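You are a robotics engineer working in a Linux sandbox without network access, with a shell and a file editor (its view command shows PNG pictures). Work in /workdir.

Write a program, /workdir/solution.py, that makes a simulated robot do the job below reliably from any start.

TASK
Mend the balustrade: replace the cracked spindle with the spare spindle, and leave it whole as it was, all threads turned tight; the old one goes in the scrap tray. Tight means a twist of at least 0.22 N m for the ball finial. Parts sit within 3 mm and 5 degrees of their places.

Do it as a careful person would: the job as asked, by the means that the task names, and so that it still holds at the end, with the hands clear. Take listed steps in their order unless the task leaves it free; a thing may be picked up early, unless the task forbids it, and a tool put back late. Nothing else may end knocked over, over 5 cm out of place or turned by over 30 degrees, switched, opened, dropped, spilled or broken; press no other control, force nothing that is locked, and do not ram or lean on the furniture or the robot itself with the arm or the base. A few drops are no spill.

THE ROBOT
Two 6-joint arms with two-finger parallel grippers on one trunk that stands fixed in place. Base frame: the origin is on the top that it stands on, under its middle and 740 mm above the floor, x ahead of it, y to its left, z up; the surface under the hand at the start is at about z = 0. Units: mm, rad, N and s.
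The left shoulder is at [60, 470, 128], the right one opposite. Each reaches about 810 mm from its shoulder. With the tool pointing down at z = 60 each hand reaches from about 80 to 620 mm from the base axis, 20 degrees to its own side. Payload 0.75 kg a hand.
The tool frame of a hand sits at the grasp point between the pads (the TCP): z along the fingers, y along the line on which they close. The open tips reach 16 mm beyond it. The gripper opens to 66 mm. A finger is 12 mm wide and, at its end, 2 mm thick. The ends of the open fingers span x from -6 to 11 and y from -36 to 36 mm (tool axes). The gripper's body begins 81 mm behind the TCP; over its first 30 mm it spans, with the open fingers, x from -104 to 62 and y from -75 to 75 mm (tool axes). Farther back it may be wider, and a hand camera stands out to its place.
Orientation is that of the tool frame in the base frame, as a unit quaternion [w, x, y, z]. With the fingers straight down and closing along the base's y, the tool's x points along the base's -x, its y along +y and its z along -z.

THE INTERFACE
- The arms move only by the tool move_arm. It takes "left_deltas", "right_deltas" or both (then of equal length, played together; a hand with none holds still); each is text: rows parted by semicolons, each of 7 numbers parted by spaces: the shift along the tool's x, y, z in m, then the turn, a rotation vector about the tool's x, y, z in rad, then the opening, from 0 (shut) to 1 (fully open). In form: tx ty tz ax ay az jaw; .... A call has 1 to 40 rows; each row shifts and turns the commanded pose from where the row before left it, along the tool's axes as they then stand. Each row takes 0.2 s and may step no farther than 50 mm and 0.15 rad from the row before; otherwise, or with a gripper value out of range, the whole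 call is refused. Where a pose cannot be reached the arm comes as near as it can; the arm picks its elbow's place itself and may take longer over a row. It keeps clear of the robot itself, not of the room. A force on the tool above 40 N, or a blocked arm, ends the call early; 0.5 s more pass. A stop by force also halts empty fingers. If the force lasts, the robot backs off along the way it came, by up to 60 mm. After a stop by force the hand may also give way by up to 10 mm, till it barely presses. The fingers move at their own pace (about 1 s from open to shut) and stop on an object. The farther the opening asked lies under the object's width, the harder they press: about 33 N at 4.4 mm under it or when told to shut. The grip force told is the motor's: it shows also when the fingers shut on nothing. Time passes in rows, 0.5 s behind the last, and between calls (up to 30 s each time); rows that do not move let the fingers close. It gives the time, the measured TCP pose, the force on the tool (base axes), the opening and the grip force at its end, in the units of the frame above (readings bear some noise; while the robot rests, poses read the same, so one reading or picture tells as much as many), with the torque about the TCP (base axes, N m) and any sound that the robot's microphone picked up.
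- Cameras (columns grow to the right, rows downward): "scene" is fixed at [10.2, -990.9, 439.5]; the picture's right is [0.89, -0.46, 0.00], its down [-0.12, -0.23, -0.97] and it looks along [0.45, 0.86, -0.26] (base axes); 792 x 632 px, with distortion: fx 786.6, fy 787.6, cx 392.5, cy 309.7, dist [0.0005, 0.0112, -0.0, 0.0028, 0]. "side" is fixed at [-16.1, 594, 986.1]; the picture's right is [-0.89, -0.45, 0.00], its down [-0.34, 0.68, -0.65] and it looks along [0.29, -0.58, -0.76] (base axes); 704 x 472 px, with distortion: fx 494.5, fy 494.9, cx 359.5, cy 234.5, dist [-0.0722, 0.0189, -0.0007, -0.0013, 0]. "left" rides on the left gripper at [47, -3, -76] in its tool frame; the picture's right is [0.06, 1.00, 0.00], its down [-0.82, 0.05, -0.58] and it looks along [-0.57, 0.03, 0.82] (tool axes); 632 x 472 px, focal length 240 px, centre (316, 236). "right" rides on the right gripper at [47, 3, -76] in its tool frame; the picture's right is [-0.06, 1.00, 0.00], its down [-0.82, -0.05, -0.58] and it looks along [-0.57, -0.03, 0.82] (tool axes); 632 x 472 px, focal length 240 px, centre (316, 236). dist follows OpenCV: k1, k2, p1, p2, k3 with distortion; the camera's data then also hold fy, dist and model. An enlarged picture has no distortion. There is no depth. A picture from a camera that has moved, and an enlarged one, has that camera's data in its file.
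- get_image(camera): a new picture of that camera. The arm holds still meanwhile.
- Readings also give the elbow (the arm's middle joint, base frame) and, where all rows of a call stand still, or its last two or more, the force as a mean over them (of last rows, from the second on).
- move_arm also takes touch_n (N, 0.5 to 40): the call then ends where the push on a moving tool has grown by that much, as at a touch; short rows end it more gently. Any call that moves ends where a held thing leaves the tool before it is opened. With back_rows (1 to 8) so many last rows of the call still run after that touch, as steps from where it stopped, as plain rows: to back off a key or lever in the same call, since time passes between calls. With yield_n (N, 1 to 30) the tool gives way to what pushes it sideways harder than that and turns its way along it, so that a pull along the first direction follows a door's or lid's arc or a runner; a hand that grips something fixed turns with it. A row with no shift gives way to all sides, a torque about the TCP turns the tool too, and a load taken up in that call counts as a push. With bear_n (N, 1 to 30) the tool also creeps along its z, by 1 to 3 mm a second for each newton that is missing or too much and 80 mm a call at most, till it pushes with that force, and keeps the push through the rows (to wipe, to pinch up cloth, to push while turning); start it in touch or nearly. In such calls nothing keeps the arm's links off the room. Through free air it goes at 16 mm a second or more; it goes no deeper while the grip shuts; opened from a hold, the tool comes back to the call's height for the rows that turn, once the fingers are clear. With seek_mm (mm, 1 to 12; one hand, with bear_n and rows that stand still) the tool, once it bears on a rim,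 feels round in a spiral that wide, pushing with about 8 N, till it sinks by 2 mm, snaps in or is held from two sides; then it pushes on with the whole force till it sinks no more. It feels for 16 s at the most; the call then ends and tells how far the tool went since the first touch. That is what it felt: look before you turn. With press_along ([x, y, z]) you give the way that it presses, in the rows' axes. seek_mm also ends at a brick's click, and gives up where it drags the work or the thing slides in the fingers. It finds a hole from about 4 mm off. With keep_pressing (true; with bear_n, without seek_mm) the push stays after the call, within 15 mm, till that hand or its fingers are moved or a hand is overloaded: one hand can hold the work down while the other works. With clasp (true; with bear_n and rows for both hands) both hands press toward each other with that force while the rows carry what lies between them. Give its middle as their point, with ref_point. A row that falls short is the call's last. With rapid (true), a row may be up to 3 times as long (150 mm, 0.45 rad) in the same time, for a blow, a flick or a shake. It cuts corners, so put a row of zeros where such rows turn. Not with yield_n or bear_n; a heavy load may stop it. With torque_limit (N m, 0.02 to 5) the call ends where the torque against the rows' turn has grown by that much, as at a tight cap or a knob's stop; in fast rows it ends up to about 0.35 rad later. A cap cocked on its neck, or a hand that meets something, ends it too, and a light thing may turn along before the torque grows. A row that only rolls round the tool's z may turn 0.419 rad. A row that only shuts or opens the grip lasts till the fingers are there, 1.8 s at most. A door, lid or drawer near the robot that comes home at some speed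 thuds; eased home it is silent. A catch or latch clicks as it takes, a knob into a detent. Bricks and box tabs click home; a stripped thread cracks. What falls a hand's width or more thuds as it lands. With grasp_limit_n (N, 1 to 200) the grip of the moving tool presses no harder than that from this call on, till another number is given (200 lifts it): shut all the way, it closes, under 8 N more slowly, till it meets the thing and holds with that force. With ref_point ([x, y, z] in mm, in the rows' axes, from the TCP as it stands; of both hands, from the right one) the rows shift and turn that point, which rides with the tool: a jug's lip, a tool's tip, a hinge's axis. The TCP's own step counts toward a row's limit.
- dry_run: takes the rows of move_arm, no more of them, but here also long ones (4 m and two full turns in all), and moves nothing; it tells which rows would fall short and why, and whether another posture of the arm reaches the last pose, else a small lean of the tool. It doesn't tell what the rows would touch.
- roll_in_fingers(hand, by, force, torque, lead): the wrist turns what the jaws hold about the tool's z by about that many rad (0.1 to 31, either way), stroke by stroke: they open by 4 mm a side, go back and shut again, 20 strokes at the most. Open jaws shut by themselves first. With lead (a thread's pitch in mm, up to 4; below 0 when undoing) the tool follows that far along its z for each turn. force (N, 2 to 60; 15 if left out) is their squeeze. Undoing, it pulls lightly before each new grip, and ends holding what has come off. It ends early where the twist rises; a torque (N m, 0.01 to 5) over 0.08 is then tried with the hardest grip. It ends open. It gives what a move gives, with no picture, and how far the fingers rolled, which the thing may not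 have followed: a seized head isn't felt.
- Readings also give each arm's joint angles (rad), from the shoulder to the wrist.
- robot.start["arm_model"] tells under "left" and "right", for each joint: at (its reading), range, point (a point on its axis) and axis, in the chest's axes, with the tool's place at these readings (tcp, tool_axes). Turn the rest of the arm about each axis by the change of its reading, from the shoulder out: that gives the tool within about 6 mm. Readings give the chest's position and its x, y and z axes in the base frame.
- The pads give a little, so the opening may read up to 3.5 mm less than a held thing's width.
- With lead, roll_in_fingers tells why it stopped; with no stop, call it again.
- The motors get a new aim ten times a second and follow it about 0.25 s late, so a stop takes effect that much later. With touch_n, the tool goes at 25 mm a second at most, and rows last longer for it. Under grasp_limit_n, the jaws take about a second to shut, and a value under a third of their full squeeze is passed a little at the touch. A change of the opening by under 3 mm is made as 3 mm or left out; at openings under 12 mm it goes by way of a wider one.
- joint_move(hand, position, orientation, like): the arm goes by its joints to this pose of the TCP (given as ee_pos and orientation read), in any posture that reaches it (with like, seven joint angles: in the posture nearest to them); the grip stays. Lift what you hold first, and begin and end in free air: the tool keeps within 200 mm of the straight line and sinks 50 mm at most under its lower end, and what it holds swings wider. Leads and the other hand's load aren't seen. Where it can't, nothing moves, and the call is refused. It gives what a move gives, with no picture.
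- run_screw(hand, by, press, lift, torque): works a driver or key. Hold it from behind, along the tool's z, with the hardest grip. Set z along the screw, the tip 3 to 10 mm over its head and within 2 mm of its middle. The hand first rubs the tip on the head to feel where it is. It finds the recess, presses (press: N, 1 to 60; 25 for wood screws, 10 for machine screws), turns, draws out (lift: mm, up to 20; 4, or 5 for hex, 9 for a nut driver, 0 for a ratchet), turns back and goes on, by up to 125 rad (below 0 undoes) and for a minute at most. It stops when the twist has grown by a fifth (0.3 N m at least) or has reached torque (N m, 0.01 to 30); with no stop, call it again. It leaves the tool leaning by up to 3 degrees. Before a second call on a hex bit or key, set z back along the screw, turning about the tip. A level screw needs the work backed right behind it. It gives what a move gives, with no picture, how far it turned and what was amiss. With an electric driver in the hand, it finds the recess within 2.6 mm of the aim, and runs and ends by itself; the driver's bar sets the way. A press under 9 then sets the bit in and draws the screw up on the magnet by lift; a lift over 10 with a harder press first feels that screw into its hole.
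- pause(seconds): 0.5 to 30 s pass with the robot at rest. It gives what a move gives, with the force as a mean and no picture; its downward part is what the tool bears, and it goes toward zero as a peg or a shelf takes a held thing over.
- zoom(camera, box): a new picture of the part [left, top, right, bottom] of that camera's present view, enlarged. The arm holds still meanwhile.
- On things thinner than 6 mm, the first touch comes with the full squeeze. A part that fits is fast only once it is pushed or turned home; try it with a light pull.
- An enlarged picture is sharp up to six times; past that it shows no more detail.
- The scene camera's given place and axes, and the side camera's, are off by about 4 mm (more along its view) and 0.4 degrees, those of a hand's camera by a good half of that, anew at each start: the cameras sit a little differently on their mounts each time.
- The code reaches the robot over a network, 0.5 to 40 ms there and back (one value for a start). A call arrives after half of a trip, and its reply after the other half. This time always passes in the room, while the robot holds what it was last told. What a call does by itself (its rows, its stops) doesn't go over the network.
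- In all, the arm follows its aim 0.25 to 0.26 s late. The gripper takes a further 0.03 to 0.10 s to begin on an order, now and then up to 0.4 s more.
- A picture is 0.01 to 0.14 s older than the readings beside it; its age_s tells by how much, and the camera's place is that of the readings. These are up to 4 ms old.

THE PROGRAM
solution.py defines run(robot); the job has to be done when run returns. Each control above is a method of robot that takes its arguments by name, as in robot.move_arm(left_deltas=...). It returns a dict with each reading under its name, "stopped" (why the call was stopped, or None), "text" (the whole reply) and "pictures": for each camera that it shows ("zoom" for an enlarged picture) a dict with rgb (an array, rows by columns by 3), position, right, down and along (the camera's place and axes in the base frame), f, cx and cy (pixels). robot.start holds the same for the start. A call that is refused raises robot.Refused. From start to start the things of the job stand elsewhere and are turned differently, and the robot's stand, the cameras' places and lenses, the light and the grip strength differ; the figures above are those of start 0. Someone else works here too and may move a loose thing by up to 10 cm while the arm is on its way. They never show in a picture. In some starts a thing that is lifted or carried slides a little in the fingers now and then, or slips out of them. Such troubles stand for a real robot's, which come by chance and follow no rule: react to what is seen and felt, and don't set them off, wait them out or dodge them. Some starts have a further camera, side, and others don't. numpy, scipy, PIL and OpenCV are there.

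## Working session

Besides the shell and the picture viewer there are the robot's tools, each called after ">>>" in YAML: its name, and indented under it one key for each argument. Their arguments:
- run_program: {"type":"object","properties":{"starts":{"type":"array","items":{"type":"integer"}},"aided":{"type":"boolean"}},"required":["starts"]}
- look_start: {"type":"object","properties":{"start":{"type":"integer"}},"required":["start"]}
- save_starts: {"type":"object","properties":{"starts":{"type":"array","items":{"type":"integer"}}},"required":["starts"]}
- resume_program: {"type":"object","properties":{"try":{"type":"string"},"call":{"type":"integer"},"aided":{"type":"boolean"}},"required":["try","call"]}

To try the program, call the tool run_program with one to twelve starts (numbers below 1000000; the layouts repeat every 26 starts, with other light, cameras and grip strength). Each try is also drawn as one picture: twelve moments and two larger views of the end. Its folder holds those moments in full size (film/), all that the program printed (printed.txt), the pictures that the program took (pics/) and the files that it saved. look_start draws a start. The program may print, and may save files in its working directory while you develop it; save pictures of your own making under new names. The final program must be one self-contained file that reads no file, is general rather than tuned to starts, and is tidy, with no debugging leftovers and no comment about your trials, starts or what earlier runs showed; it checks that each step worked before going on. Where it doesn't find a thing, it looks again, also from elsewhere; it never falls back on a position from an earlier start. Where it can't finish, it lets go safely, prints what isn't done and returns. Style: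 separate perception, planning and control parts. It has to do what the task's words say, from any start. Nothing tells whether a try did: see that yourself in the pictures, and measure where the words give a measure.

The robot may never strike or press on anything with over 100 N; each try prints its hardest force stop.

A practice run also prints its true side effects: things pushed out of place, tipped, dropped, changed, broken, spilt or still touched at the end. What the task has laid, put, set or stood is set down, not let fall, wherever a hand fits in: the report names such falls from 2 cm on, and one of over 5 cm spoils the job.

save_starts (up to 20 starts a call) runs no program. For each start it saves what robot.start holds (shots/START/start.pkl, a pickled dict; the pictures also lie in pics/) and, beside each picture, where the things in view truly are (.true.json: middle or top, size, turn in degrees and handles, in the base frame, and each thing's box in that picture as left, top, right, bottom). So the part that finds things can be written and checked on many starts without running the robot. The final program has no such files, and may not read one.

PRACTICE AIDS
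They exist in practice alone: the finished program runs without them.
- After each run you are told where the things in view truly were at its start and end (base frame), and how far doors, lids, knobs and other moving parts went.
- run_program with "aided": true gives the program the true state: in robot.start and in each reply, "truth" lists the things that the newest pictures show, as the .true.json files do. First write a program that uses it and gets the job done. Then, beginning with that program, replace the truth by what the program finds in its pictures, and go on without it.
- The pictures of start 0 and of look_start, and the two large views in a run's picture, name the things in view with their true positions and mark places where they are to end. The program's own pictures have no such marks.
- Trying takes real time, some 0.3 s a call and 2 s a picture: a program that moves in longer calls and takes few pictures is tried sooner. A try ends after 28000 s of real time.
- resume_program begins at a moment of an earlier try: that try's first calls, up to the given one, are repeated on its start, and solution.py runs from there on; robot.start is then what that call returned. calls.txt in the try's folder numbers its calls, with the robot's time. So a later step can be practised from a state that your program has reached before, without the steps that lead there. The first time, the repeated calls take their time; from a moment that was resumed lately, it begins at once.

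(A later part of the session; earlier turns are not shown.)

```bash
cd /workdir; cat > summ.py <<'E'
import pickle, json, glob, numpy as np
for s in range(40):
    d=pickle.load(open(f'shots/{s}/start.pkl','rb'))
    T=json.load(open(f'shots/{s}/pics/000_scene.true.json'))['things']
    D={t['name']:t for t in T}
    g=lambda n:(D[n].get('centre')[:2],D[n]['yaw']) if n in D else None
    print(s, len(d['pictures']),'L',np.round(d['left_ee_pos']),'R',np.round(d['right_ee_pos']),'rail',g('top rail'),'cr',g('cracked spindle')[0][1]-g('top rail')[0][1],'spare',g('drilled block'),'tray',g('scrap tray'),'leaf',g('leaflet'), set(D)-{'spindle','spare spindle','top rail','ball finial','cracked spindle','gallery scrap','drilled block','scrap tray','leaflet'}, d['arm_model']['right']['point'][1])
E
python3 summ.py
python3 - <<'E'
from PIL import Image
for cam,(w,h) in (('scene',(400,300)),('right',(400,300)),('side',(400,300))):
  for part in (0,1):
    im=Image.new('RGB',(w*5,h*4))
    for i in range(20):
        s=part*20+i
        try: p=Image.open(f'/workdir/shots/{s}/pics/000_{cam}.png').convert('RGB').resize((w,h))
        except Exception: continue
        im.paste(p,((i%5)*w,(i//5)*h))
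    im.save(f'/workdir/pics/m_{cam}_{part}.png')
E
```

```text
0 4 L [300. 470. 324.] R [ 301. -291.  330.] rail ([285.0, -100.0], -90.0) cr -29.0 spare ([375.0, -353.0], -71.0) tray ([285.0, 245.0], -90.0) leaf ([616.0, -407.0], -102.0) set() [60.0, -470.0, 0.0]
1 4 L [300. 469. 325.] R [ 308. -284.  330.] rail ([235.0, -100.0], -90.0) cr -29.0 spare ([266.0, -418.0], -51.0) tray ([235.0, 245.0], -90.0) leaf ([599.0, -423.0], -94.0) set() [60.0, -470.0, 0.0]
2 4 L [300. 469. 325.] R [ 274. -224.  330.] rail ([285.0, -100.0], -90.0) cr -29.0 spare ([321.0, -404.0], -120.0) tray ([285.0, 245.0], -90.0) leaf ([527.0, -413.0], -87.0) set() [60.0, -470.0, 0.0]
3 4 L [269. 107. 329.] R [ 264. -117.  329.] rail ([285.0, 0.0], -90.0) cr -29.0 spare ([348.0, -303.0], -123.0) tray ([285.0, 345.0], -90.0) leaf None set() [60.0, -470.0, 0.0]
4 4 L [300. 470. 324.] R [ 255. -135.  329.] rail ([285.0, -50.0], -90.0) cr -29.0 spare ([374.0, -324.0], -103.0) tray ([285.0, 295.0], -90.0) leaf None set() [60.0, -470.0, 0.0]
5 4 L [300. 469. 326.] R [ 324. -406.  332.] rail ([235.0, -100.0], -90.0) cr -29.0 spare ([252.0, -414.0], -121.0) tray ([235.0, 245.0], -90.0) leaf ([526.0, -368.0], -71.0) set() [60.0, -470.0, 0.0]
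6 4 L [301. 470. 348.] R [ 297. -192.  353.] rail ([235.0, -50.0], -90.0) cr -29.0 spare ([319.0, -319.0], -86.0) tray ([235.0, 295.0], -90.0) leaf ([551.0, -441.0], -75.0) set() [60.0, -470.0, 0.0]
7 4 L [300. 470. 324.] R [ 299. -293.  330.] rail ([285.0, -100.0], -90.0) cr -29.0 spare ([285.0, -386.0], -116.0) tray ([285.0, 245.0], -90.0) leaf ([531.0, -394.0], -83.0) set() [60.0, -470.0, 0.0]
8 4 L [300. 469. 325.] R [ 352. -423.  330.] rail ([235.0, -100.0], -90.0) cr -29.0 spare ([309.0, -367.0], -96.0) tray ([235.0, 245.0], -90.0) leaf ([481.0, -431.0], -90.0) set() [60.0, -470.0, 0.0]
9 4 L [300. 469. 325.] R [ 276. -222.  330.] rail ([285.0, -50.0], -90.0) cr -29.0 spare ([339.0, -344.0], -87.0) tray ([285.0, 295.0], -90.0) leaf None set() [60.0, -470.0, 0.0]
10 4 L [300. 470. 324.] R [ 285. -210.  330.] rail ([285.0, -50.0], -90.0) cr -29.0 spare ([231.0, -372.0], -64.0) tray ([285.0, 295.0], -90.0) leaf None set() [60.0, -470.0, 0.0]
11 4 L [274.  94. 328.] R [ 290. -202.  330.] rail ([285.0, -50.0], -90.0) cr -29.0 spare ([148.0, -244.0], -64.0) tray ([285.0, 295.0], -90.0) leaf ([593.0, -407.0], -79.0) set() [60.0, -470.0, 0.0]
12 4 L [300. 471. 325.] R [ 293. -198.  330.] rail ([285.0, -50.0], -90.0) cr -29.0 spare ([278.0, -359.0], -57.0) tray ([285.0, 295.0], -90.0) leaf None set() [60.0, -470.0, 0.0]
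13 4 L [300. 470. 325.] R [ 280. -349.  331.] rail ([135.0, -100.0], -90.0) cr -29.0 spare ([9.0, -256.0], -102.0) tray ([135.0, 245.0], -90.0) leaf ([392.0, -386.0], -106.0) set() [60.0, -470.0, 0.0]
14 4 L [276.  88. 329.] R [ 304. -180.  329.] rail ([285.0, -50.0], -90.0) cr -29.0 spare ([218.0, -281.0], -104.0) tray ([285.0, 295.0], -90.0) leaf None set() [60.0, -470.0, 0.0]
15 4 L [300. 469. 324.] R [ 301. -291.  330.] rail ([235.0, -100.0], -90.0) cr -29.0 spare ([308.0, -361.0], -80.0) tray ([235.0, 245.0], -90.0) leaf ([588.0, -470.0], -82.0) set() [60.0, -470.0, 0.0]
16 4 L [301. 469. 356.] R [ 291. -302.  361.] rail ([135.0, -100.0], -90.0) cr -29.0 spare None tray ([135.0, 245.0], -90.0) leaf ([405.0, -336.0], -89.0) set() [60.0, -470.0, 0.0]
17 4 L [300. 470. 324.] R [ 279. -218.  330.] rail ([285.0, -50.0], -90.0) cr -29.0 spare ([231.0, -323.0], -122.0) tray ([285.0, 295.0], -90.0) leaf ([581.0, -441.0], -83.0) set() [60.0, -470.0, 0.0]
18 4 L [300. 471. 325.] R [ 294. -197.  329.] rail ([285.0, -50.0], -90.0) cr -29.0 spare ([249.0, -361.0], -75.0) tray ([285.0, 295.0], -90.0) leaf ([629.0, -261.0], -110.0) set() [60.0, -470.0, 0.0]
19 4 L [300. 471. 324.] R [ 308. -175.  329.] rail ([285.0, -50.0], -90.0) cr -29.0 spare ([189.0, -319.0], -111.0) tray ([285.0, 295.0], -90.0) leaf ([529.0, -449.0], -82.0) set() [60.0, -470.0, 0.0]
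20 4 L [300. 469. 324.] R [ 281. -215.  330.] rail ([285.0, -50.0], -90.0) cr -29.0 spare ([383.0, -378.0], -123.0) tray ([285.0, 295.0], -90.0) leaf None set() [60.0, -470.0, 0.0]
21 4 L [300. 470. 325.] R [ 288. -304.  331.] rail ([235.0, -100.0], -90.0) cr -29.0 spare ([191.0, -375.0], -100.0) tray ([235.0, 245.0], -90.0) leaf ([471.0, -421.0], -82.0) set() [60.0, -470.0, 0.0]
22 4 L [272. 100. 329.] R [ 266. -113.  329.] rail ([285.0, 0.0], -90.0) cr -29.0 spare ([296.0, -326.0], -99.0) tray ([285.0, 345.0], -90.0) leaf None set() [60.0, -470.0, 0.0]
23 4 L [300. 470. 325.] R [ 299. -187.  330.] rail ([285.0, -50.0], -90.0) cr -29.0 spare ([269.0, -358.0], -125.0) tray ([285.0, 295.0], -90.0) leaf ([521.0, -441.0], -99.0) set() [60.0, -470.0, 0.0]
24 4 L [259. 130. 329.] R [ 257. -134.  329.] rail ([235.0, 0.0], -90.0) cr -29.0 spare ([356.0, -246.0], -113.0) tray ([235.0, 345.0], -90.0) leaf None set() [60.0, -470.0, 0.0]
25 4 L [301. 470. 360.] R [ 249. -337.  366.] rail ([135.0, -100.0], -90.0) cr -29.0 spare ([209.0, -430.0], -103.0) tray ([135.0, 245.0], -90.0) leaf ([458.0, -339.0], -72.0) set() [60.0, -470.0, 0.0]
26 4 L [300. 470. 324.] R [ 282. -214.  330.] rail ([285.0, -100.0], -90.0) cr -29.0 spare ([375.0, -353.0], -71.0) tray ([285.0, 245.0], -90.0) leaf None set() [60.0, -470.0, 0.0]
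27 4 L [300. 469. 326.] R [ 278. -313.  330.] rail ([235.0, -100.0], -90.0) cr -29.0 spare ([266.0, -418.0], -51.0) tray ([235.0, 245.0], -90.0) leaf ([599.0, -423.0], -94.0) set() [60.0, -470.0, 0.0]
28 4 L [300. 469. 324.] R [ 309. -282.  330.] rail ([285.0, -100.0], -90.0) cr -29.0 spare ([321.0, -404.0], -120.0) tray ([285.0, 245.0], -90.0) leaf ([527.0, -413.0], -87.0) set() [60.0, -470.0, 0.0]
29 4 L [257. 133. 330.] R [272. -97. 329.] rail ([285.0, 0.0], -90.0) cr -29.0 spare ([348.0, -303.0], -123.0) tray ([285.0, 345.0], -90.0) leaf None set() [60.0, -470.0, 0.0]
30 4 L [300. 470. 324.] R [ 292. -200.  329.] rail ([285.0, -50.0], -90.0) cr -29.0 spare ([374.0, -324.0], -103.0) tray ([285.0, 295.0], -90.0) leaf None set() [60.0, -470.0, 0.0]
31 4 L [300. 469. 324.] R [ 284. -308.  370.] rail ([235.0, -100.0], -90.0) cr -29.0 spare ([252.0, -414.0], -121.0) tray ([235.0, 245.0], -90.0) leaf ([526.0, -368.0], -71.0) set() [60.0, -470.0, 0.0]
32 4 L [300. 470. 324.] R [ 308. -174.  329.] rail ([235.0, -50.0], -90.0) cr -29.0 spare ([319.0, -319.0], -86.0) tray ([235.0, 295.0], -90.0) leaf ([551.0, -441.0], -75.0) set() [60.0, -470.0, 0.0]
33 4 L [300. 470. 324.] R [ 278. -313.  330.] rail ([285.0, -100.0], -90.0) cr -29.0 spare ([285.0, -386.0], -116.0) tray ([285.0, 245.0], -90.0) leaf ([531.0, -394.0], -83.0) set() [60.0, -470.0, 0.0]
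34 4 L [300. 469. 325.] R [ 319. -388.  331.] rail ([235.0, -100.0], -90.0) cr -29.0 spare ([309.0, -367.0], -96.0) tray ([235.0, 245.0], -90.0) leaf ([481.0, -431.0], -90.0) set() [60.0, -470.0, 0.0]
35 4 L [300. 470. 324.] R [ 298. -191.  329.] rail ([285.0, -50.0], -90.0) cr -29.0 spare ([339.0, -344.0], -87.0) tray ([285.0, 295.0], -90.0) leaf None set() [60.0, -470.0, 0.0]
36 4 L [300. 470. 324.] R [ 299. -188.  330.] rail ([285.0, -50.0], -90.0) cr -29.0 spare ([231.0, -372.0], -64.0) tray ([285.0, 295.0], -90.0) leaf None set() [60.0, -470.0, 0.0]
37 4 L [300. 469. 326.] R [ 283. -212.  330.] rail ([285.0, -50.0], -90.0) cr -29.0 spare ([148.0, -244.0], -64.0) tray ([285.0, 295.0], -90.0) leaf ([593.0, -407.0], -79.0) set() [60.0, -470.0, 0.0]
38 4 L [300. 471. 325.] R [ 271. -227.  330.] rail ([285.0, -50.0], -90.0) cr -29.0 spare ([278.0, -359.0], -57.0) tray ([285.0, 295.0], -90.0) leaf None set() [60.0, -470.0, 0.0]
39 4 L [301. 470. 358.] R [ 252. -334.  364.] rail ([135.0, -100.0], -90.0) cr -29.0 spare ([9.0, -256.0], -102.0) tray ([135.0, 245.0], -90.0) leaf ([392.0, -386.0], -106.0) set() [60.0, -470.0, 0.0]
```

View /workdir/pics/m_scene_0.png

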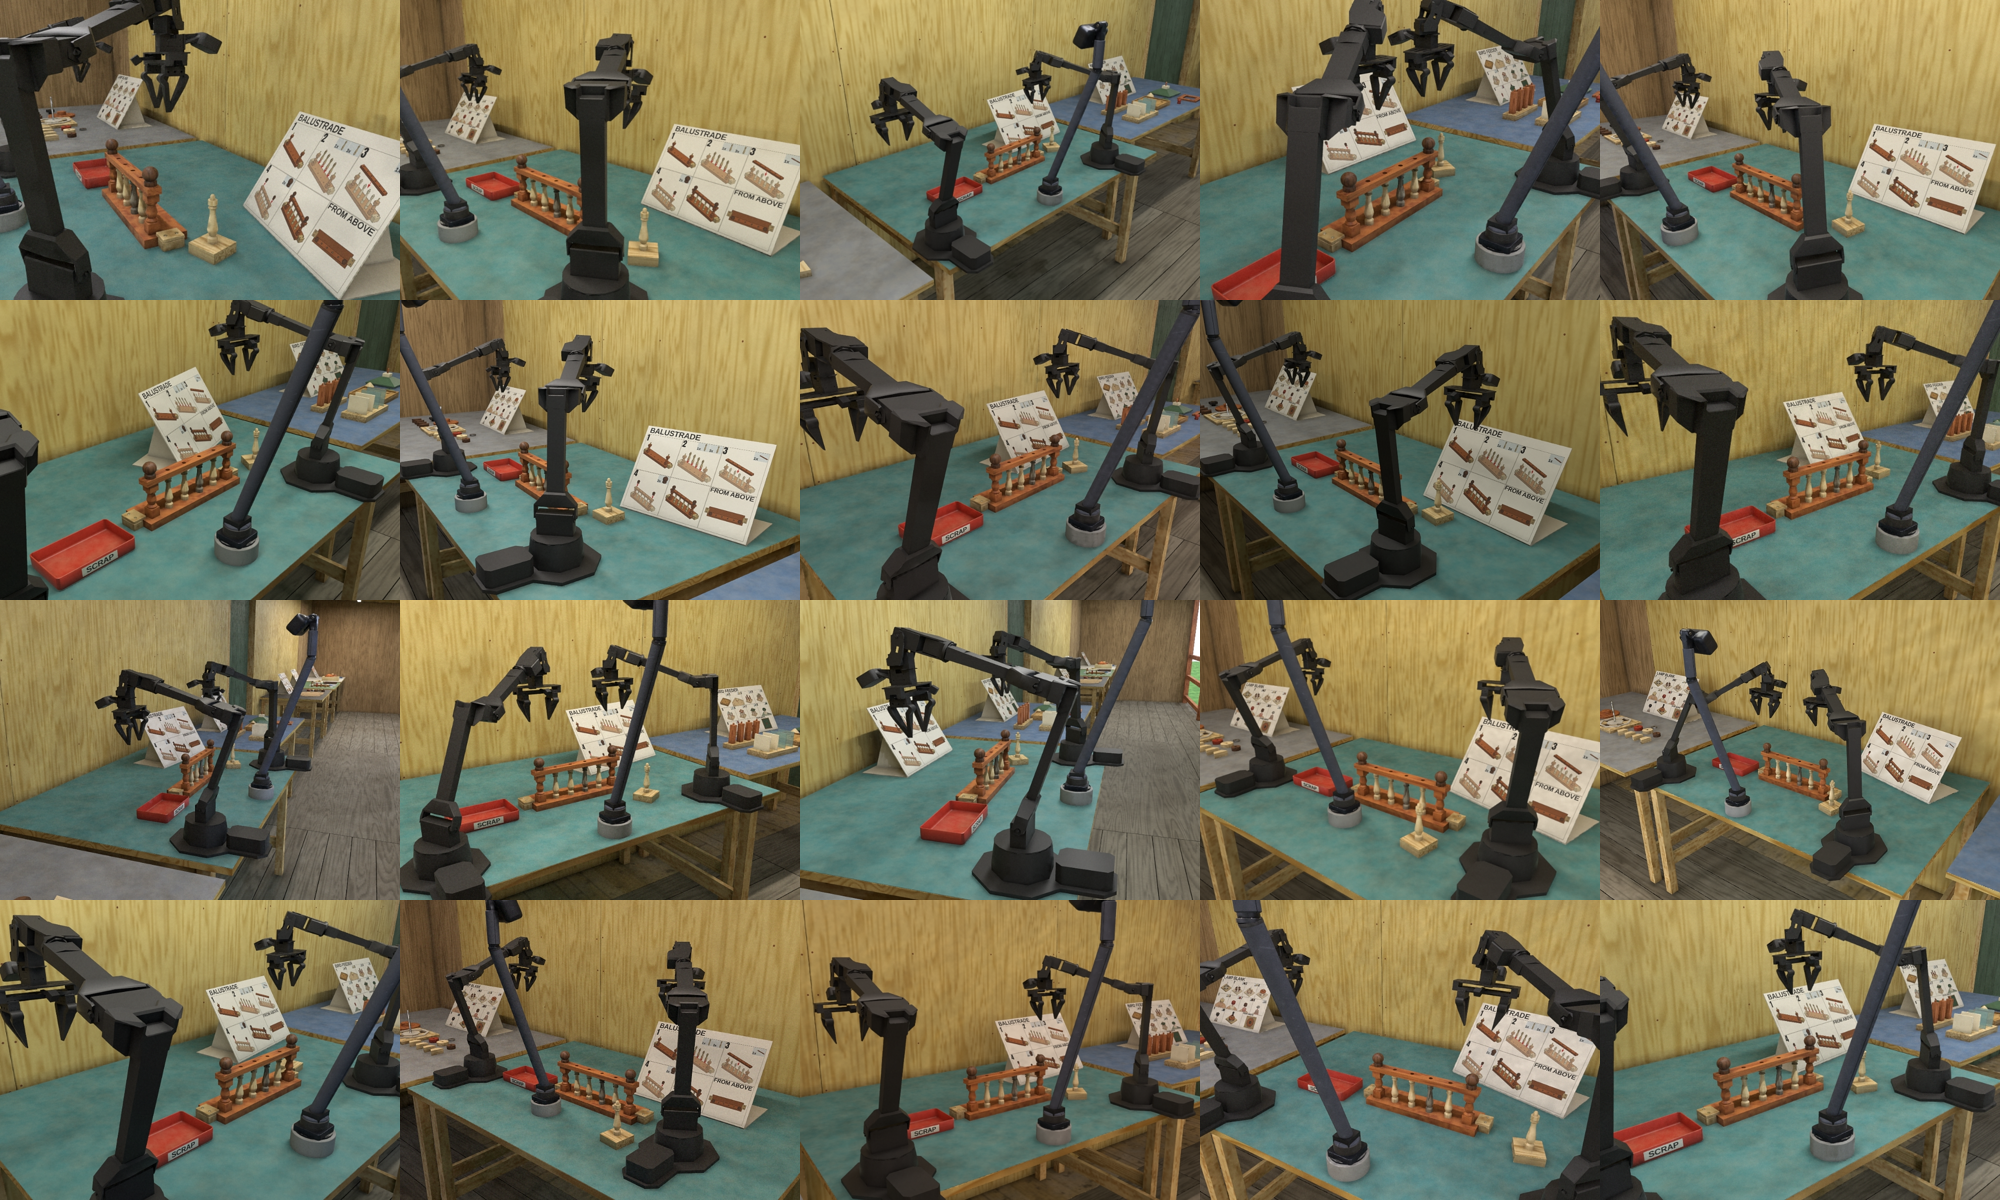

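View /workdir/pics/m_right_0.png

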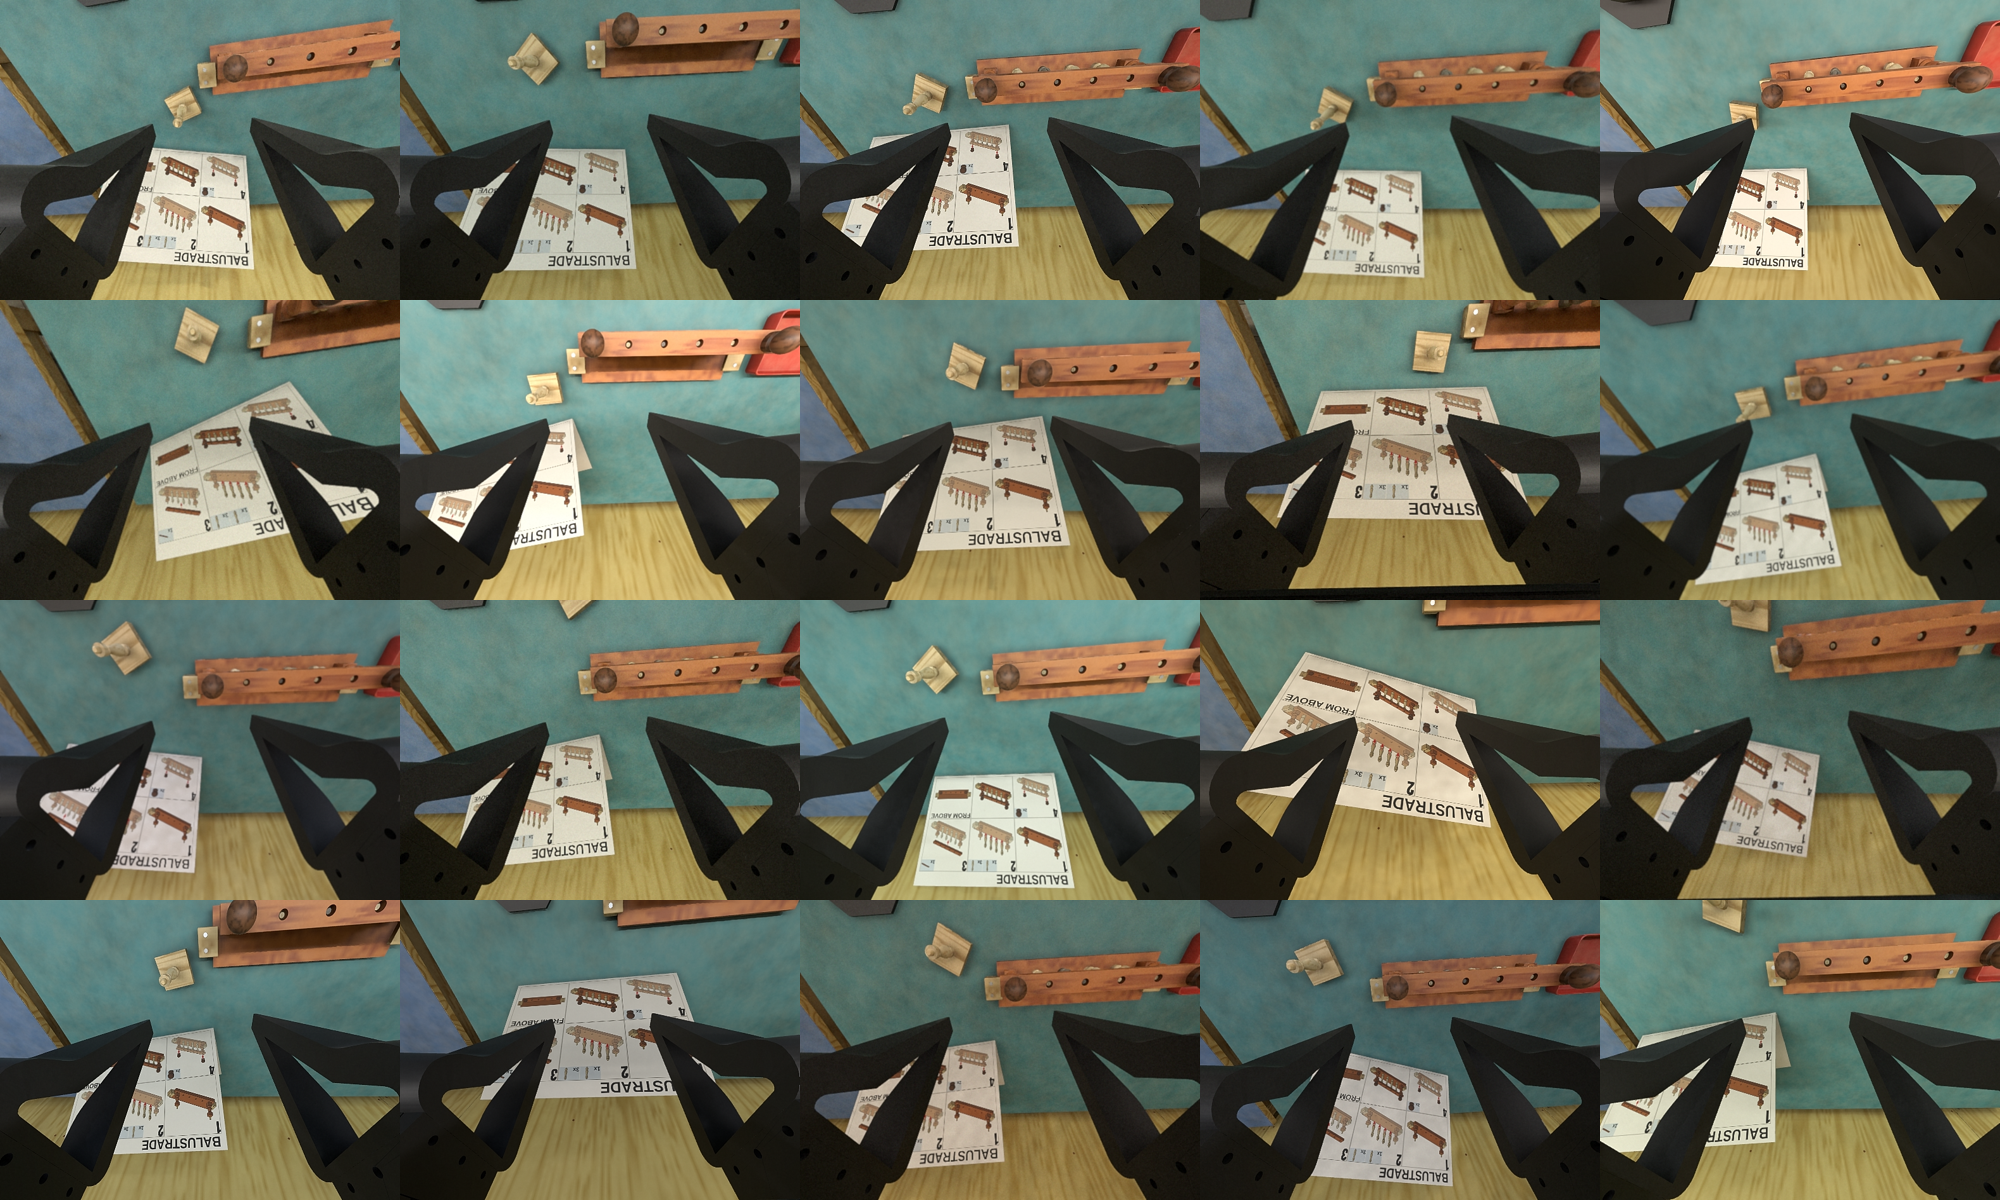

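```bash
cd /workdir; cat > solution.py <<'E'
import numpy as np, pickle
def run(robot):
    print([a for a in dir(robot) if not a.startswith('_')])
    print(robot.start.keys())
    print(robot.start.get('truth'))
    for box in ([480,230,792,480],[480,380,792,630],[190,280,400,540],[360,390,480,570]):
        r=robot.zoom(camera='scene', box=box)
        print(r['text'], {k:v for k,v in r['pictures']['zoom'].items() if k!='rgb'}, r['pictures']['zoom']['rgb'].shape)
    for box in ([300,20,632,170],[240,120,340,210],[200,230,410,420]):
        r=robot.zoom(camera='right', box=box)
        print(r['text'], {k:v for k,v in r['pictures']['zoom'].items() if k!='rgb'}, r['pictures']['zoom']['rgb'].shape)
    r=robot.move_arm(right_deltas='0 0.02 0 0 0 0 1; 0 0.02 0 0 0 0 1; 0 0 0 0 0 0 1')
    print(r['text']); print(r.keys(), r['pictures'].keys())
    print(r.get('truth'))
    r=robot.dry_run(right_deltas='0 0.6 0 0 0 0 1; 0 0.02 0 0 0 0 1; 0 0 0 0 0 0 1')
    print(r)
    r=robot.get_image(camera='right')
    print(r['text']); print(r.keys(), r['pictures'].keys())
    print(r.get('truth'))
E
```

```text
(no output)
```

>>> run_program:
  starts: [0]
  aided: true

```text
start 0: the program ran to its end; ended at 1 s after 10 calls; force stops 0; side effects: none; picture: runs/003_start0/film.png
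truly, at the start (base frame, mm): spindle middle [285.0, -13.0, 71.0], turned -90.0 degrees; spindle middle [285.0, -71.0, 71.0], turned -90.0 degrees; spare spindle middle [375.0, -353.0, 75.0], turned -71.0 degrees; spindle middle [285.0, -187.0, 71.0], turned -90.0 degrees; top rail middle [285.0, -100.0, 130.0], turned -90.0 degrees; ball finial middle [285.0, 45.0, 159.0], turned -90.0 degrees; ball finial middle [285.0, -245.0, 159.0], turned -90.0 degrees; cracked spindle middle [285.0, -129.0, 71.0], turned -90.0 degrees; gallery scrap top [285.0, 245.0, 4.0], turned -90.0 degrees; drilled block middle [375.0, -353.0, 13.0], turned -71.0 degrees; scrap tray middle [285.0, 245.0, 18.0], turned -90.0 degrees; leaflet middle [616.0, -407.0, 133.0], turned -102.0 degrees
truly, at the end (base frame, mm): spindle middle [285.0, -13.0, 71.0], turned -90.0 degrees; spindle middle [285.0, -71.0, 71.0], turned -90.0 degrees; spare spindle middle [375.0, -353.0, 75.0], turned -71.0 degrees; spindle middle [285.0, -187.0, 71.0], turned -90.0 degrees; top rail middle [285.0, -100.0, 130.0], turned -90.0 degrees; ball finial middle [285.0, 45.0, 159.0], turned -90.0 degrees; ball finial middle [285.0, -245.0, 159.0], turned -90.0 degrees; cracked spindle middle [285.0, -129.0, 71.0], turned -90.0 degrees; gallery scrap top [285.0, 245.0, 4.0], turned -90.0 degrees; drilled block middle [375.0, -353.0, 13.0], turned -71.0 degrees; scrap tray middle [285.0, 245.0, 18.0], turned -90.0 degrees; leaflet middle [616.0, -407.0, 133.0], turned -102.0 degrees
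re': [285.0, -245.0, 159.0], 'size': [34.0, 34.0, 43.0], 'yaw': -90.0, 'tilt': 0, 'foot_top_z': [138.0, 181.0]}, {'name': 'cracked spindle', 'centre': [285.0, -129.0, 71.0], 'size': [21.0, 21.0, 124.0], 'yaw': -90.0, 'tilt': 0, 'foot_top_z': [9.0, 133.0]}, {'name': 'gallery scrap', 'top': [285.0, 245.0, 4.0], 'size': [194.0, 114.0], 'yaw': -90.0}, {'name': 'drilled block', 'centre': [375.0, -353.0, 13.0], 'size': [70.0, 70.0, 26.0], 'yaw': -71.0, 'tilt': 0, 'foot_top_z': [0.0, 26.0]}, {'name': 'scrap tray', 'centre': [285.0, 245.0, 18.0], 'size': [200.0, 120.0, 36.0], 'yaw': -90.0, 'tilt': 0, 'foot_top_z': [0.0, 36.0]}, {'name': 'leaflet', 'centre': [616.0, -407.0, 133.0], 'size': [420.0, 193.0, 265.0], 'yaw': -102.0, 'tilt': 0, 'foot_top_z': [0.0, 265.0]}], 'pictures': {}}
taken
dict_keys(['stopped', 'text', 'taken', 'truth', 'pictures']) dict_keys(['right'])
[{'name': 'spindle', 'centre': [285.0, -13.0, 71.0], 'size': [21.0, 21.0, 124.0], 'yaw': -90.0, 'tilt': 0, 'foot_top_z': [9.0, 133.0]}, {'name': 'spindle', 'centre': [285.0, -71.0, 71.0], 'size': [21.0, 21.0, 124.0], 'yaw': -90.0, 'tilt': 0, 'foot_top_z': [9.0, 133.0]}, {'name': 'spare spindle', 'centre': [375.0, -353.0, 75.0], 'size': [21.0, 21.0, 124.0], 'yaw': -71.0, 'tilt': 0, 'foot_top_z': [13.0, 137.0]}, {'name': 'spindle', 'centre': [285.0, -187.0, 71.0], 'size': [21.0, 21.0, 124.0], 'yaw': -90.0, 'tilt': 0, 'foot_top_z': [9.0, 133.0]}, {'name': 'top rail', 'centre': [285.0, -100.0, 130.0], 'size': [336.0, 32.0, 16.0], 'yaw': -90.0, 'tilt': 0, 'foot_top_z': [122.0, 138.0]}, {'name': 'ball finial', 'centre': [285.0, 45.0, 159.0], 'size': [34.0, 34.0, 43.0], 'yaw': -90.0, 'tilt': 0, 'foot_top_z': [138.0, 181.0]}, {'name': 'ball finial', 'centre': [285.0, -245.0, 159.0], 'size': [34.0, 34.0, 43.0], 'yaw': -90.0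, 'tilt': 0, 'foot_top_z': [138.0, 181.0]}, {'name': 'cracked spindle', 'centre': [285.0, -129.0, 71.0], 'size': [21.0, 21.0, 124.0], 'yaw': -90.0, 'tilt': 0, 'foot_top_z': [9.0, 133.0]}, {'name': 'gallery scrap', 'top': [285.0, 245.0, 4.0], 'size': [194.0, 114.0], 'yaw': -90.0}, {'name': 'drilled block', 'centre': [375.0, -353.0, 13.0], 'size': [70.0, 70.0, 26.0], 'yaw': -71.0, 'tilt': 0, 'foot_top_z': [0.0, 26.0]}, {'name': 'scrap tray', 'centre': [285.0, 245.0, 18.0], 'size': [200.0, 120.0, 36.0], 'yaw': -90.0, 'tilt': 0, 'foot_top_z': [0.0, 36.0]}, {'name': 'leaflet', 'centre': [616.0, -407.0, 133.0], 'size': [420.0, 193.0, 265.0], 'yaw': -102.0, 'tilt': 0, 'foot_top_z': [0.0, 265.0]}]
```

```bash
cd /workdir; ls -R runs; cut -c1-900 runs/003_start0/printed.txt; cat runs/003_start0/calls.txt
```

```text
runs:
003_start0

runs/003_start0:
calls.txt
film
film.png
pics
printed.txt
solution.py

runs/003_start0/film:
00_0s.png
01_0s.png
02_0s.png
03_0s.png
04_0s.png
05_0s.png
06_1s.png
07_1s.png
08_1s.png
09_1s.png
10_1s.png
11_1s.png

runs/003_start0/pics:
000_left.json
000_left.png
000_right.json
000_right.png
000_scene.json
000_scene.png
000_side.json
000_side.png
001_zoom.json
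001_zoom.png
002_zoom.json
002_zoom.png
003_zoom.json
003_zoom.png
004_zoom.json
004_zoom.png
005_zoom.json
005_zoom.png
006_zoom.json
006_zoom.png
007_zoom.json
007_zoom.png
010_right.json
010_right.png
['Refused', 'start']
dict_keys(['stopped', 'text', 'time_s', 'left_ee_pos', 'left_orientation', 'left_ft_force', 'left_moment', 'left_finger_gap', 'left_finger_force', 'left_joint angles', 'left_elbow', 'right_ee_pos', 'right_orientation', 'right_ft_force', 'right_moment', 'right_finger_gap', 'right_finger_force', 'right_joint angles', 'right_elbow', 'chest position', 'chest axes', 'truth', 'pictures', 'arm_model'])
[{'name': 'spindle', 'centre': [285.0, -13.0, 71.0], 'size': [21.0, 21.0, 124.0], 'yaw': -90.0, 'tilt': 0, 'foot_top_z': [9.0, 133.0]}, {'name': 'spindle', 'centre': [285.0, -71.0, 71.0], 'size': [21.0, 21.0, 124.0], 'yaw': -90.0, 'tilt': 0, 'foot_top_z': [9.0, 133.0]}, {'name': 'spare spindle', 'centre': [375.0, -353.0, 75.0], 'size': [21.0, 21.0, 124.0], 'yaw': -71.0, 'tilt': 0, 'foot_top_z': [13.0, 137.0]}, {'name': 'spindle', 'centre': [285.0, -187.0, 71.0], 'size': [21.0, 21.0, 124.0], 'yaw': -90.0, 'tilt': 0, 'foot_top_z': [9.0, 133.0]}, {'name': 'top rail', 'centre': [285.0, -100.0, 130.0], 'size': [336.0, 32.0, 16.0], 'yaw': -90.0, 'tilt': 0, 'foot_top_z': [122.0, 138.0]}, {'name': 'ball finial', 'centre': [285.0, 45.0, 159.0], 'size': [34.0, 34.0, 43.0], 'yaw': -90.0, 'tilt': 0, 'foot_top_z': [138.0, 181.0]}, {'name': 'ball finial', 'centre': [285.0, -245.0, 159.0], 'size': [34.
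2.53 times; it has an f, cx and cy of its own {'position': array([  10.2, -990.9,  439.5]), 'right': array([ 0.8868, -0.4622,  0.    ]), 'down': array([-0.1189, -0.2282, -0.9663]), 'along': array([ 0.4466,  0.8569, -0.2573]), 'f': 1993.3, 'cx': -218.2, 'cy': 201.4, 'age_s': 0.1} (632, 792, 3)
2.53 times; it has an f, cx and cy of its own {'position': array([  10.2, -990.9,  439.5]), 'right': array([ 0.8868, -0.4622,  0.    ]), 'down': array([-0.1189, -0.2282, -0.9663]), 'along': array([ 0.4466,  0.8569, -0.2573]), 'f': 1993.3, 'cx': -217.9, 'cy': -177.4, 'age_s': 0.073} (632, 792, 3)
2.43 times; it has an f, cx and cy of its own {'position': array([  10.2, -990.9,  439.5]), 'right': array([ 0.8868, -0.4622,  0.    ]), 'down': array([-0.1189, -0.2282, -0.9663]), 'along': array([ 0.4466,  0.8569, -0.2573]), 'f': 1913.2, 'cx': 633.7, 'cy': 72.2, 'age_s': 0.103} (632, 792, 3)
3.52 times; it has an f, cx and cy of its own {'position': array([  10.2, -990.9,  439.5]), 'right': array([ 0.8868, -0.4622,  0.    ]), 'down': array([-0.1189, -0.2282, -0.9663]), 'along': array([ 0.4466,  0.8569, -0.2573]), 'f': 2766.5, 'cx': 299.8, 'cy': -282.1, 'age_s': 0.077} (632, 792, 3)
1.90 times; it has an f, cx and cy of its own {'position': array([ 255.3, -287.6,  407.1]), 'right': array([ 0.0589,  0.9982, -0.0126]), 'down': array([ 0.8253, -0.0416,  0.563 ]), 'along': array([ 0.5615, -0.0436, -0.8263]), 'f': 456.2, 'cx': 30.5, 'cy': 449.3, 'age_s': 0.035} (472, 632, 3)
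5.25 times; it has an f, cx and cy of its own {'position': array([ 255.3, -287.6,  407.1]), 'right': array([ 0.0589,  0.9982, -0.0126]), 'down': array([ 0.8253, -0.0416,  0.563 ]), 'along': array([ 0.5615, -0.0436, -0.8263]), 'f': 1256.8, 'cx': 452.4, 'cy': 608.4, 'age_s': 0.022} (472, 632, 3)
2.48 times; it has an f, cx and cy of its own {'position': array([ 255.3, -287.6,  407.1]), 'right': array([ 0.0589,  0.9982, -0.0126]), 'down': array([ 0.8253, -0.0416,  0.563 ]), 'along': array([ 0.5615, -0.0436, -0.8263]), 'f': 595.3, 'cx': 343.3, 'cy': 14.9, 'age_s': 0.019} (472, 632, 3)
time_s: 1.4
left_ee_pos: [300.8, 470.4, 323.9]
left_orientation: [-0.007, 0.002, 1.0, 0.0]
left_ft_force: [1.6, 0.1, 0.2]
left_moment: [0.0, 0.04, 0.01]
left_finger_gap: 66.0
left_finger_force: 0.0
left_joint angles: [-0.002, -0.333, 0.0, 1.588, 0.0, 1.901, -0.007]
left_elbow: [17.7, 470.0, 431.0]
right_ee_pos: [298.5, -253.9, 328.4]
right_orientation: [-0.008, -0.001, 1.0, -0.007]
right_ft_force: [-0.7, -1.6, -1.7]
right_moment: [0.02, -0.01, 0.02]
right_finger_gap: 66.0
right_finger_force: 0.0
right_joint angles: [0.737, -0.058, 0.0, 1.299, 0.0, 1.923, 0.733]
right_elbow: [91.1, -441.9, 431.0]
right joints allow a turn about the tool's z of: [2.269, -3.665]
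chest position: [-0.1, -0.2, 128.0]
chest axes: [[1.0, 0.0, 0.0], [0.0, 1.0, 0.0], [0.0, 0.0, 1.0]]
dict_keys(['stopped', 'text', 'time_s', 'left_ee_pos', 'left_orientation', 'left_ft_force', 'left_moment', 'left_finger_gap', 'left_finger_force', 'left_joint angles', 'left_elbow', 'right_ee_pos', 'right_orientation', 'right_ft_force', 'right_moment', 'right_finger_gap', 'right_finger_force', 'right_joint angles', 'right_elbow', "right joints allow a turn about the tool's z of", 'chest position', 'chest axes', 'truth', 'pictures']) dict_keys([])
[{'name': 'spindle', 'centre': [285.0, -13.0, 71.0], 'size': [21.0, 21.0, 124.0], 'yaw': -90.0, 'tilt': 0, 'foot_top_z': [9.0, 133.0]}, {'name': 'spindle', 'centre': [285.0, -71.0, 71.0], 'size': [21.0, 21.0, 124.0], 'yaw': -90.0, 'tilt': 0, 'foot_top_z': [9.0, 133.0]}, {'name': 'spare spindle', 'centre': [375.0, -353.0, 75.0], 'size': [21.0, 21.0, 124.0], 'yaw': -71.0, 'tilt': 0, 'foot_top_z': [13.0, 137.0]}, {'name': 'spindle', 'centre': [285.0, -187.0, 71.0], 'size': [21.0, 21.0, 124.0], 'yaw': -90.0, 'tilt': 0, 'foot_top_z': [9.0, 133.0]}, {'name': 'top rail', 'centre': [285.0, -100.0, 130.0], 'size': [336.0, 32.0, 16.0], 'yaw': -90.0, 'tilt': 0, 'foot_top_z': [122.0, 138.0]}, {'name': 'ball finial', 'centre': [285.0, 45.0, 159.0], 'size': [34.0, 34.0, 43.0], 'yaw': -90.0, 'tilt': 0, 'foot_top_z': [138.0, 181.0]}, {'name': 'ball finial', 'centre': [285.0, -245.0, 159.0], 'size': [34.
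{'stopped': None, 'text': 'right hand would fall short: row 1, 2, 3 (row 1: joint 5 at its end (1 is at the shoulder); short by 442.0 mm and 0.0 rad; no clear posture reaches the last pose from here)', 'right hand would fall short': 'row 1, 2, 3 (row 1: joint 5 at its end (1 is at the shoulder); short by 442.0 mm and 0.0 rad; no clear posture reaches the last pose from here)', 'truth': [{'name': 'spindle', 'centre': [285.0, -13.0, 71.0], 'size': [21.0, 21.0, 124.0], 'yaw': -90.0, 'tilt': 0, 'foot_top_z': [9.0, 133.0]}, {'name': 'spindle', 'centre': [285.0, -71.0, 71.0], 'size': [21.0, 21.0, 124.0], 'yaw': -90.0, 'tilt': 0, 'foot_top_z': [9.0, 133.0]}, {'name': 'spare spindle', 'centre': [375.0, -353.0, 75.0], 'size': [21.0, 21.0, 124.0], 'yaw': -71.0, 'tilt': 0, 'foot_top_z': [13.0, 137.0]}, {'name': 'spindle', 'centre': [285.0, -187.0, 71.0], 'size': [21.0, 21.0, 124.0], 'yaw': -90.0, '
taken
dict_keys(['stopped', 'text', 'taken', 'truth', 'pictures']) dict_keys(['right'])
[{'name': 'spindle', 'centre': [285.0, -13.0, 71.0], 'size': [21.0, 21.0, 124.0], 'yaw': -90.0, 'tilt': 0, 'foot_top_z': [9.0, 133.0]}, {'name': 'spindle', 'centre': [285.0, -71.0, 71.0], 'size': [21.0, 21.0, 124.0], 'yaw': -90.0, 'tilt': 0, 'foot_top_z': [9.0, 133.0]}, {'name': 'spare spindle', 'centre': [375.0, -353.0, 75.0], 'size': [21.0, 21.0, 124.0], 'yaw': -71.0, 'tilt': 0, 'foot_top_z': [13.0, 137.0]}, {'name': 'spindle', 'centre': [285.0, -187.0, 71.0], 'size': [21.0, 21.0, 124.0], 'yaw': -90.0, 'tilt': 0, 'foot_top_z': [9.0, 133.0]}, {'name': 'top rail', 'centre': [285.0, -100.0, 130.0], 'size': [336.0, 32.0, 16.0], 'yaw': -90.0, 'tilt': 0, 'foot_top_z': [122.0, 138.0]}, {'name': 'ball finial', 'centre': [285.0, 45.0, 159.0], 'size': [34.0, 34.0, 43.0], 'yaw': -90.0, 'tilt': 0, 'foot_top_z':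 [138.0, 181.0]}, {'name': 'ball finial', 'centre': [285.0, -245.0, 159.0], 'size': [34.
1 0.1 s zoom
2 0.1 s zoom
3 0.1 s zoom
4 0.2 s zoom
5 0.2 s zoom
6 0.2 s zoom
7 0.2 s zoom
8 1.4 s move_arm
9 1.4 s dry_run
10 1.4 s get_image
```

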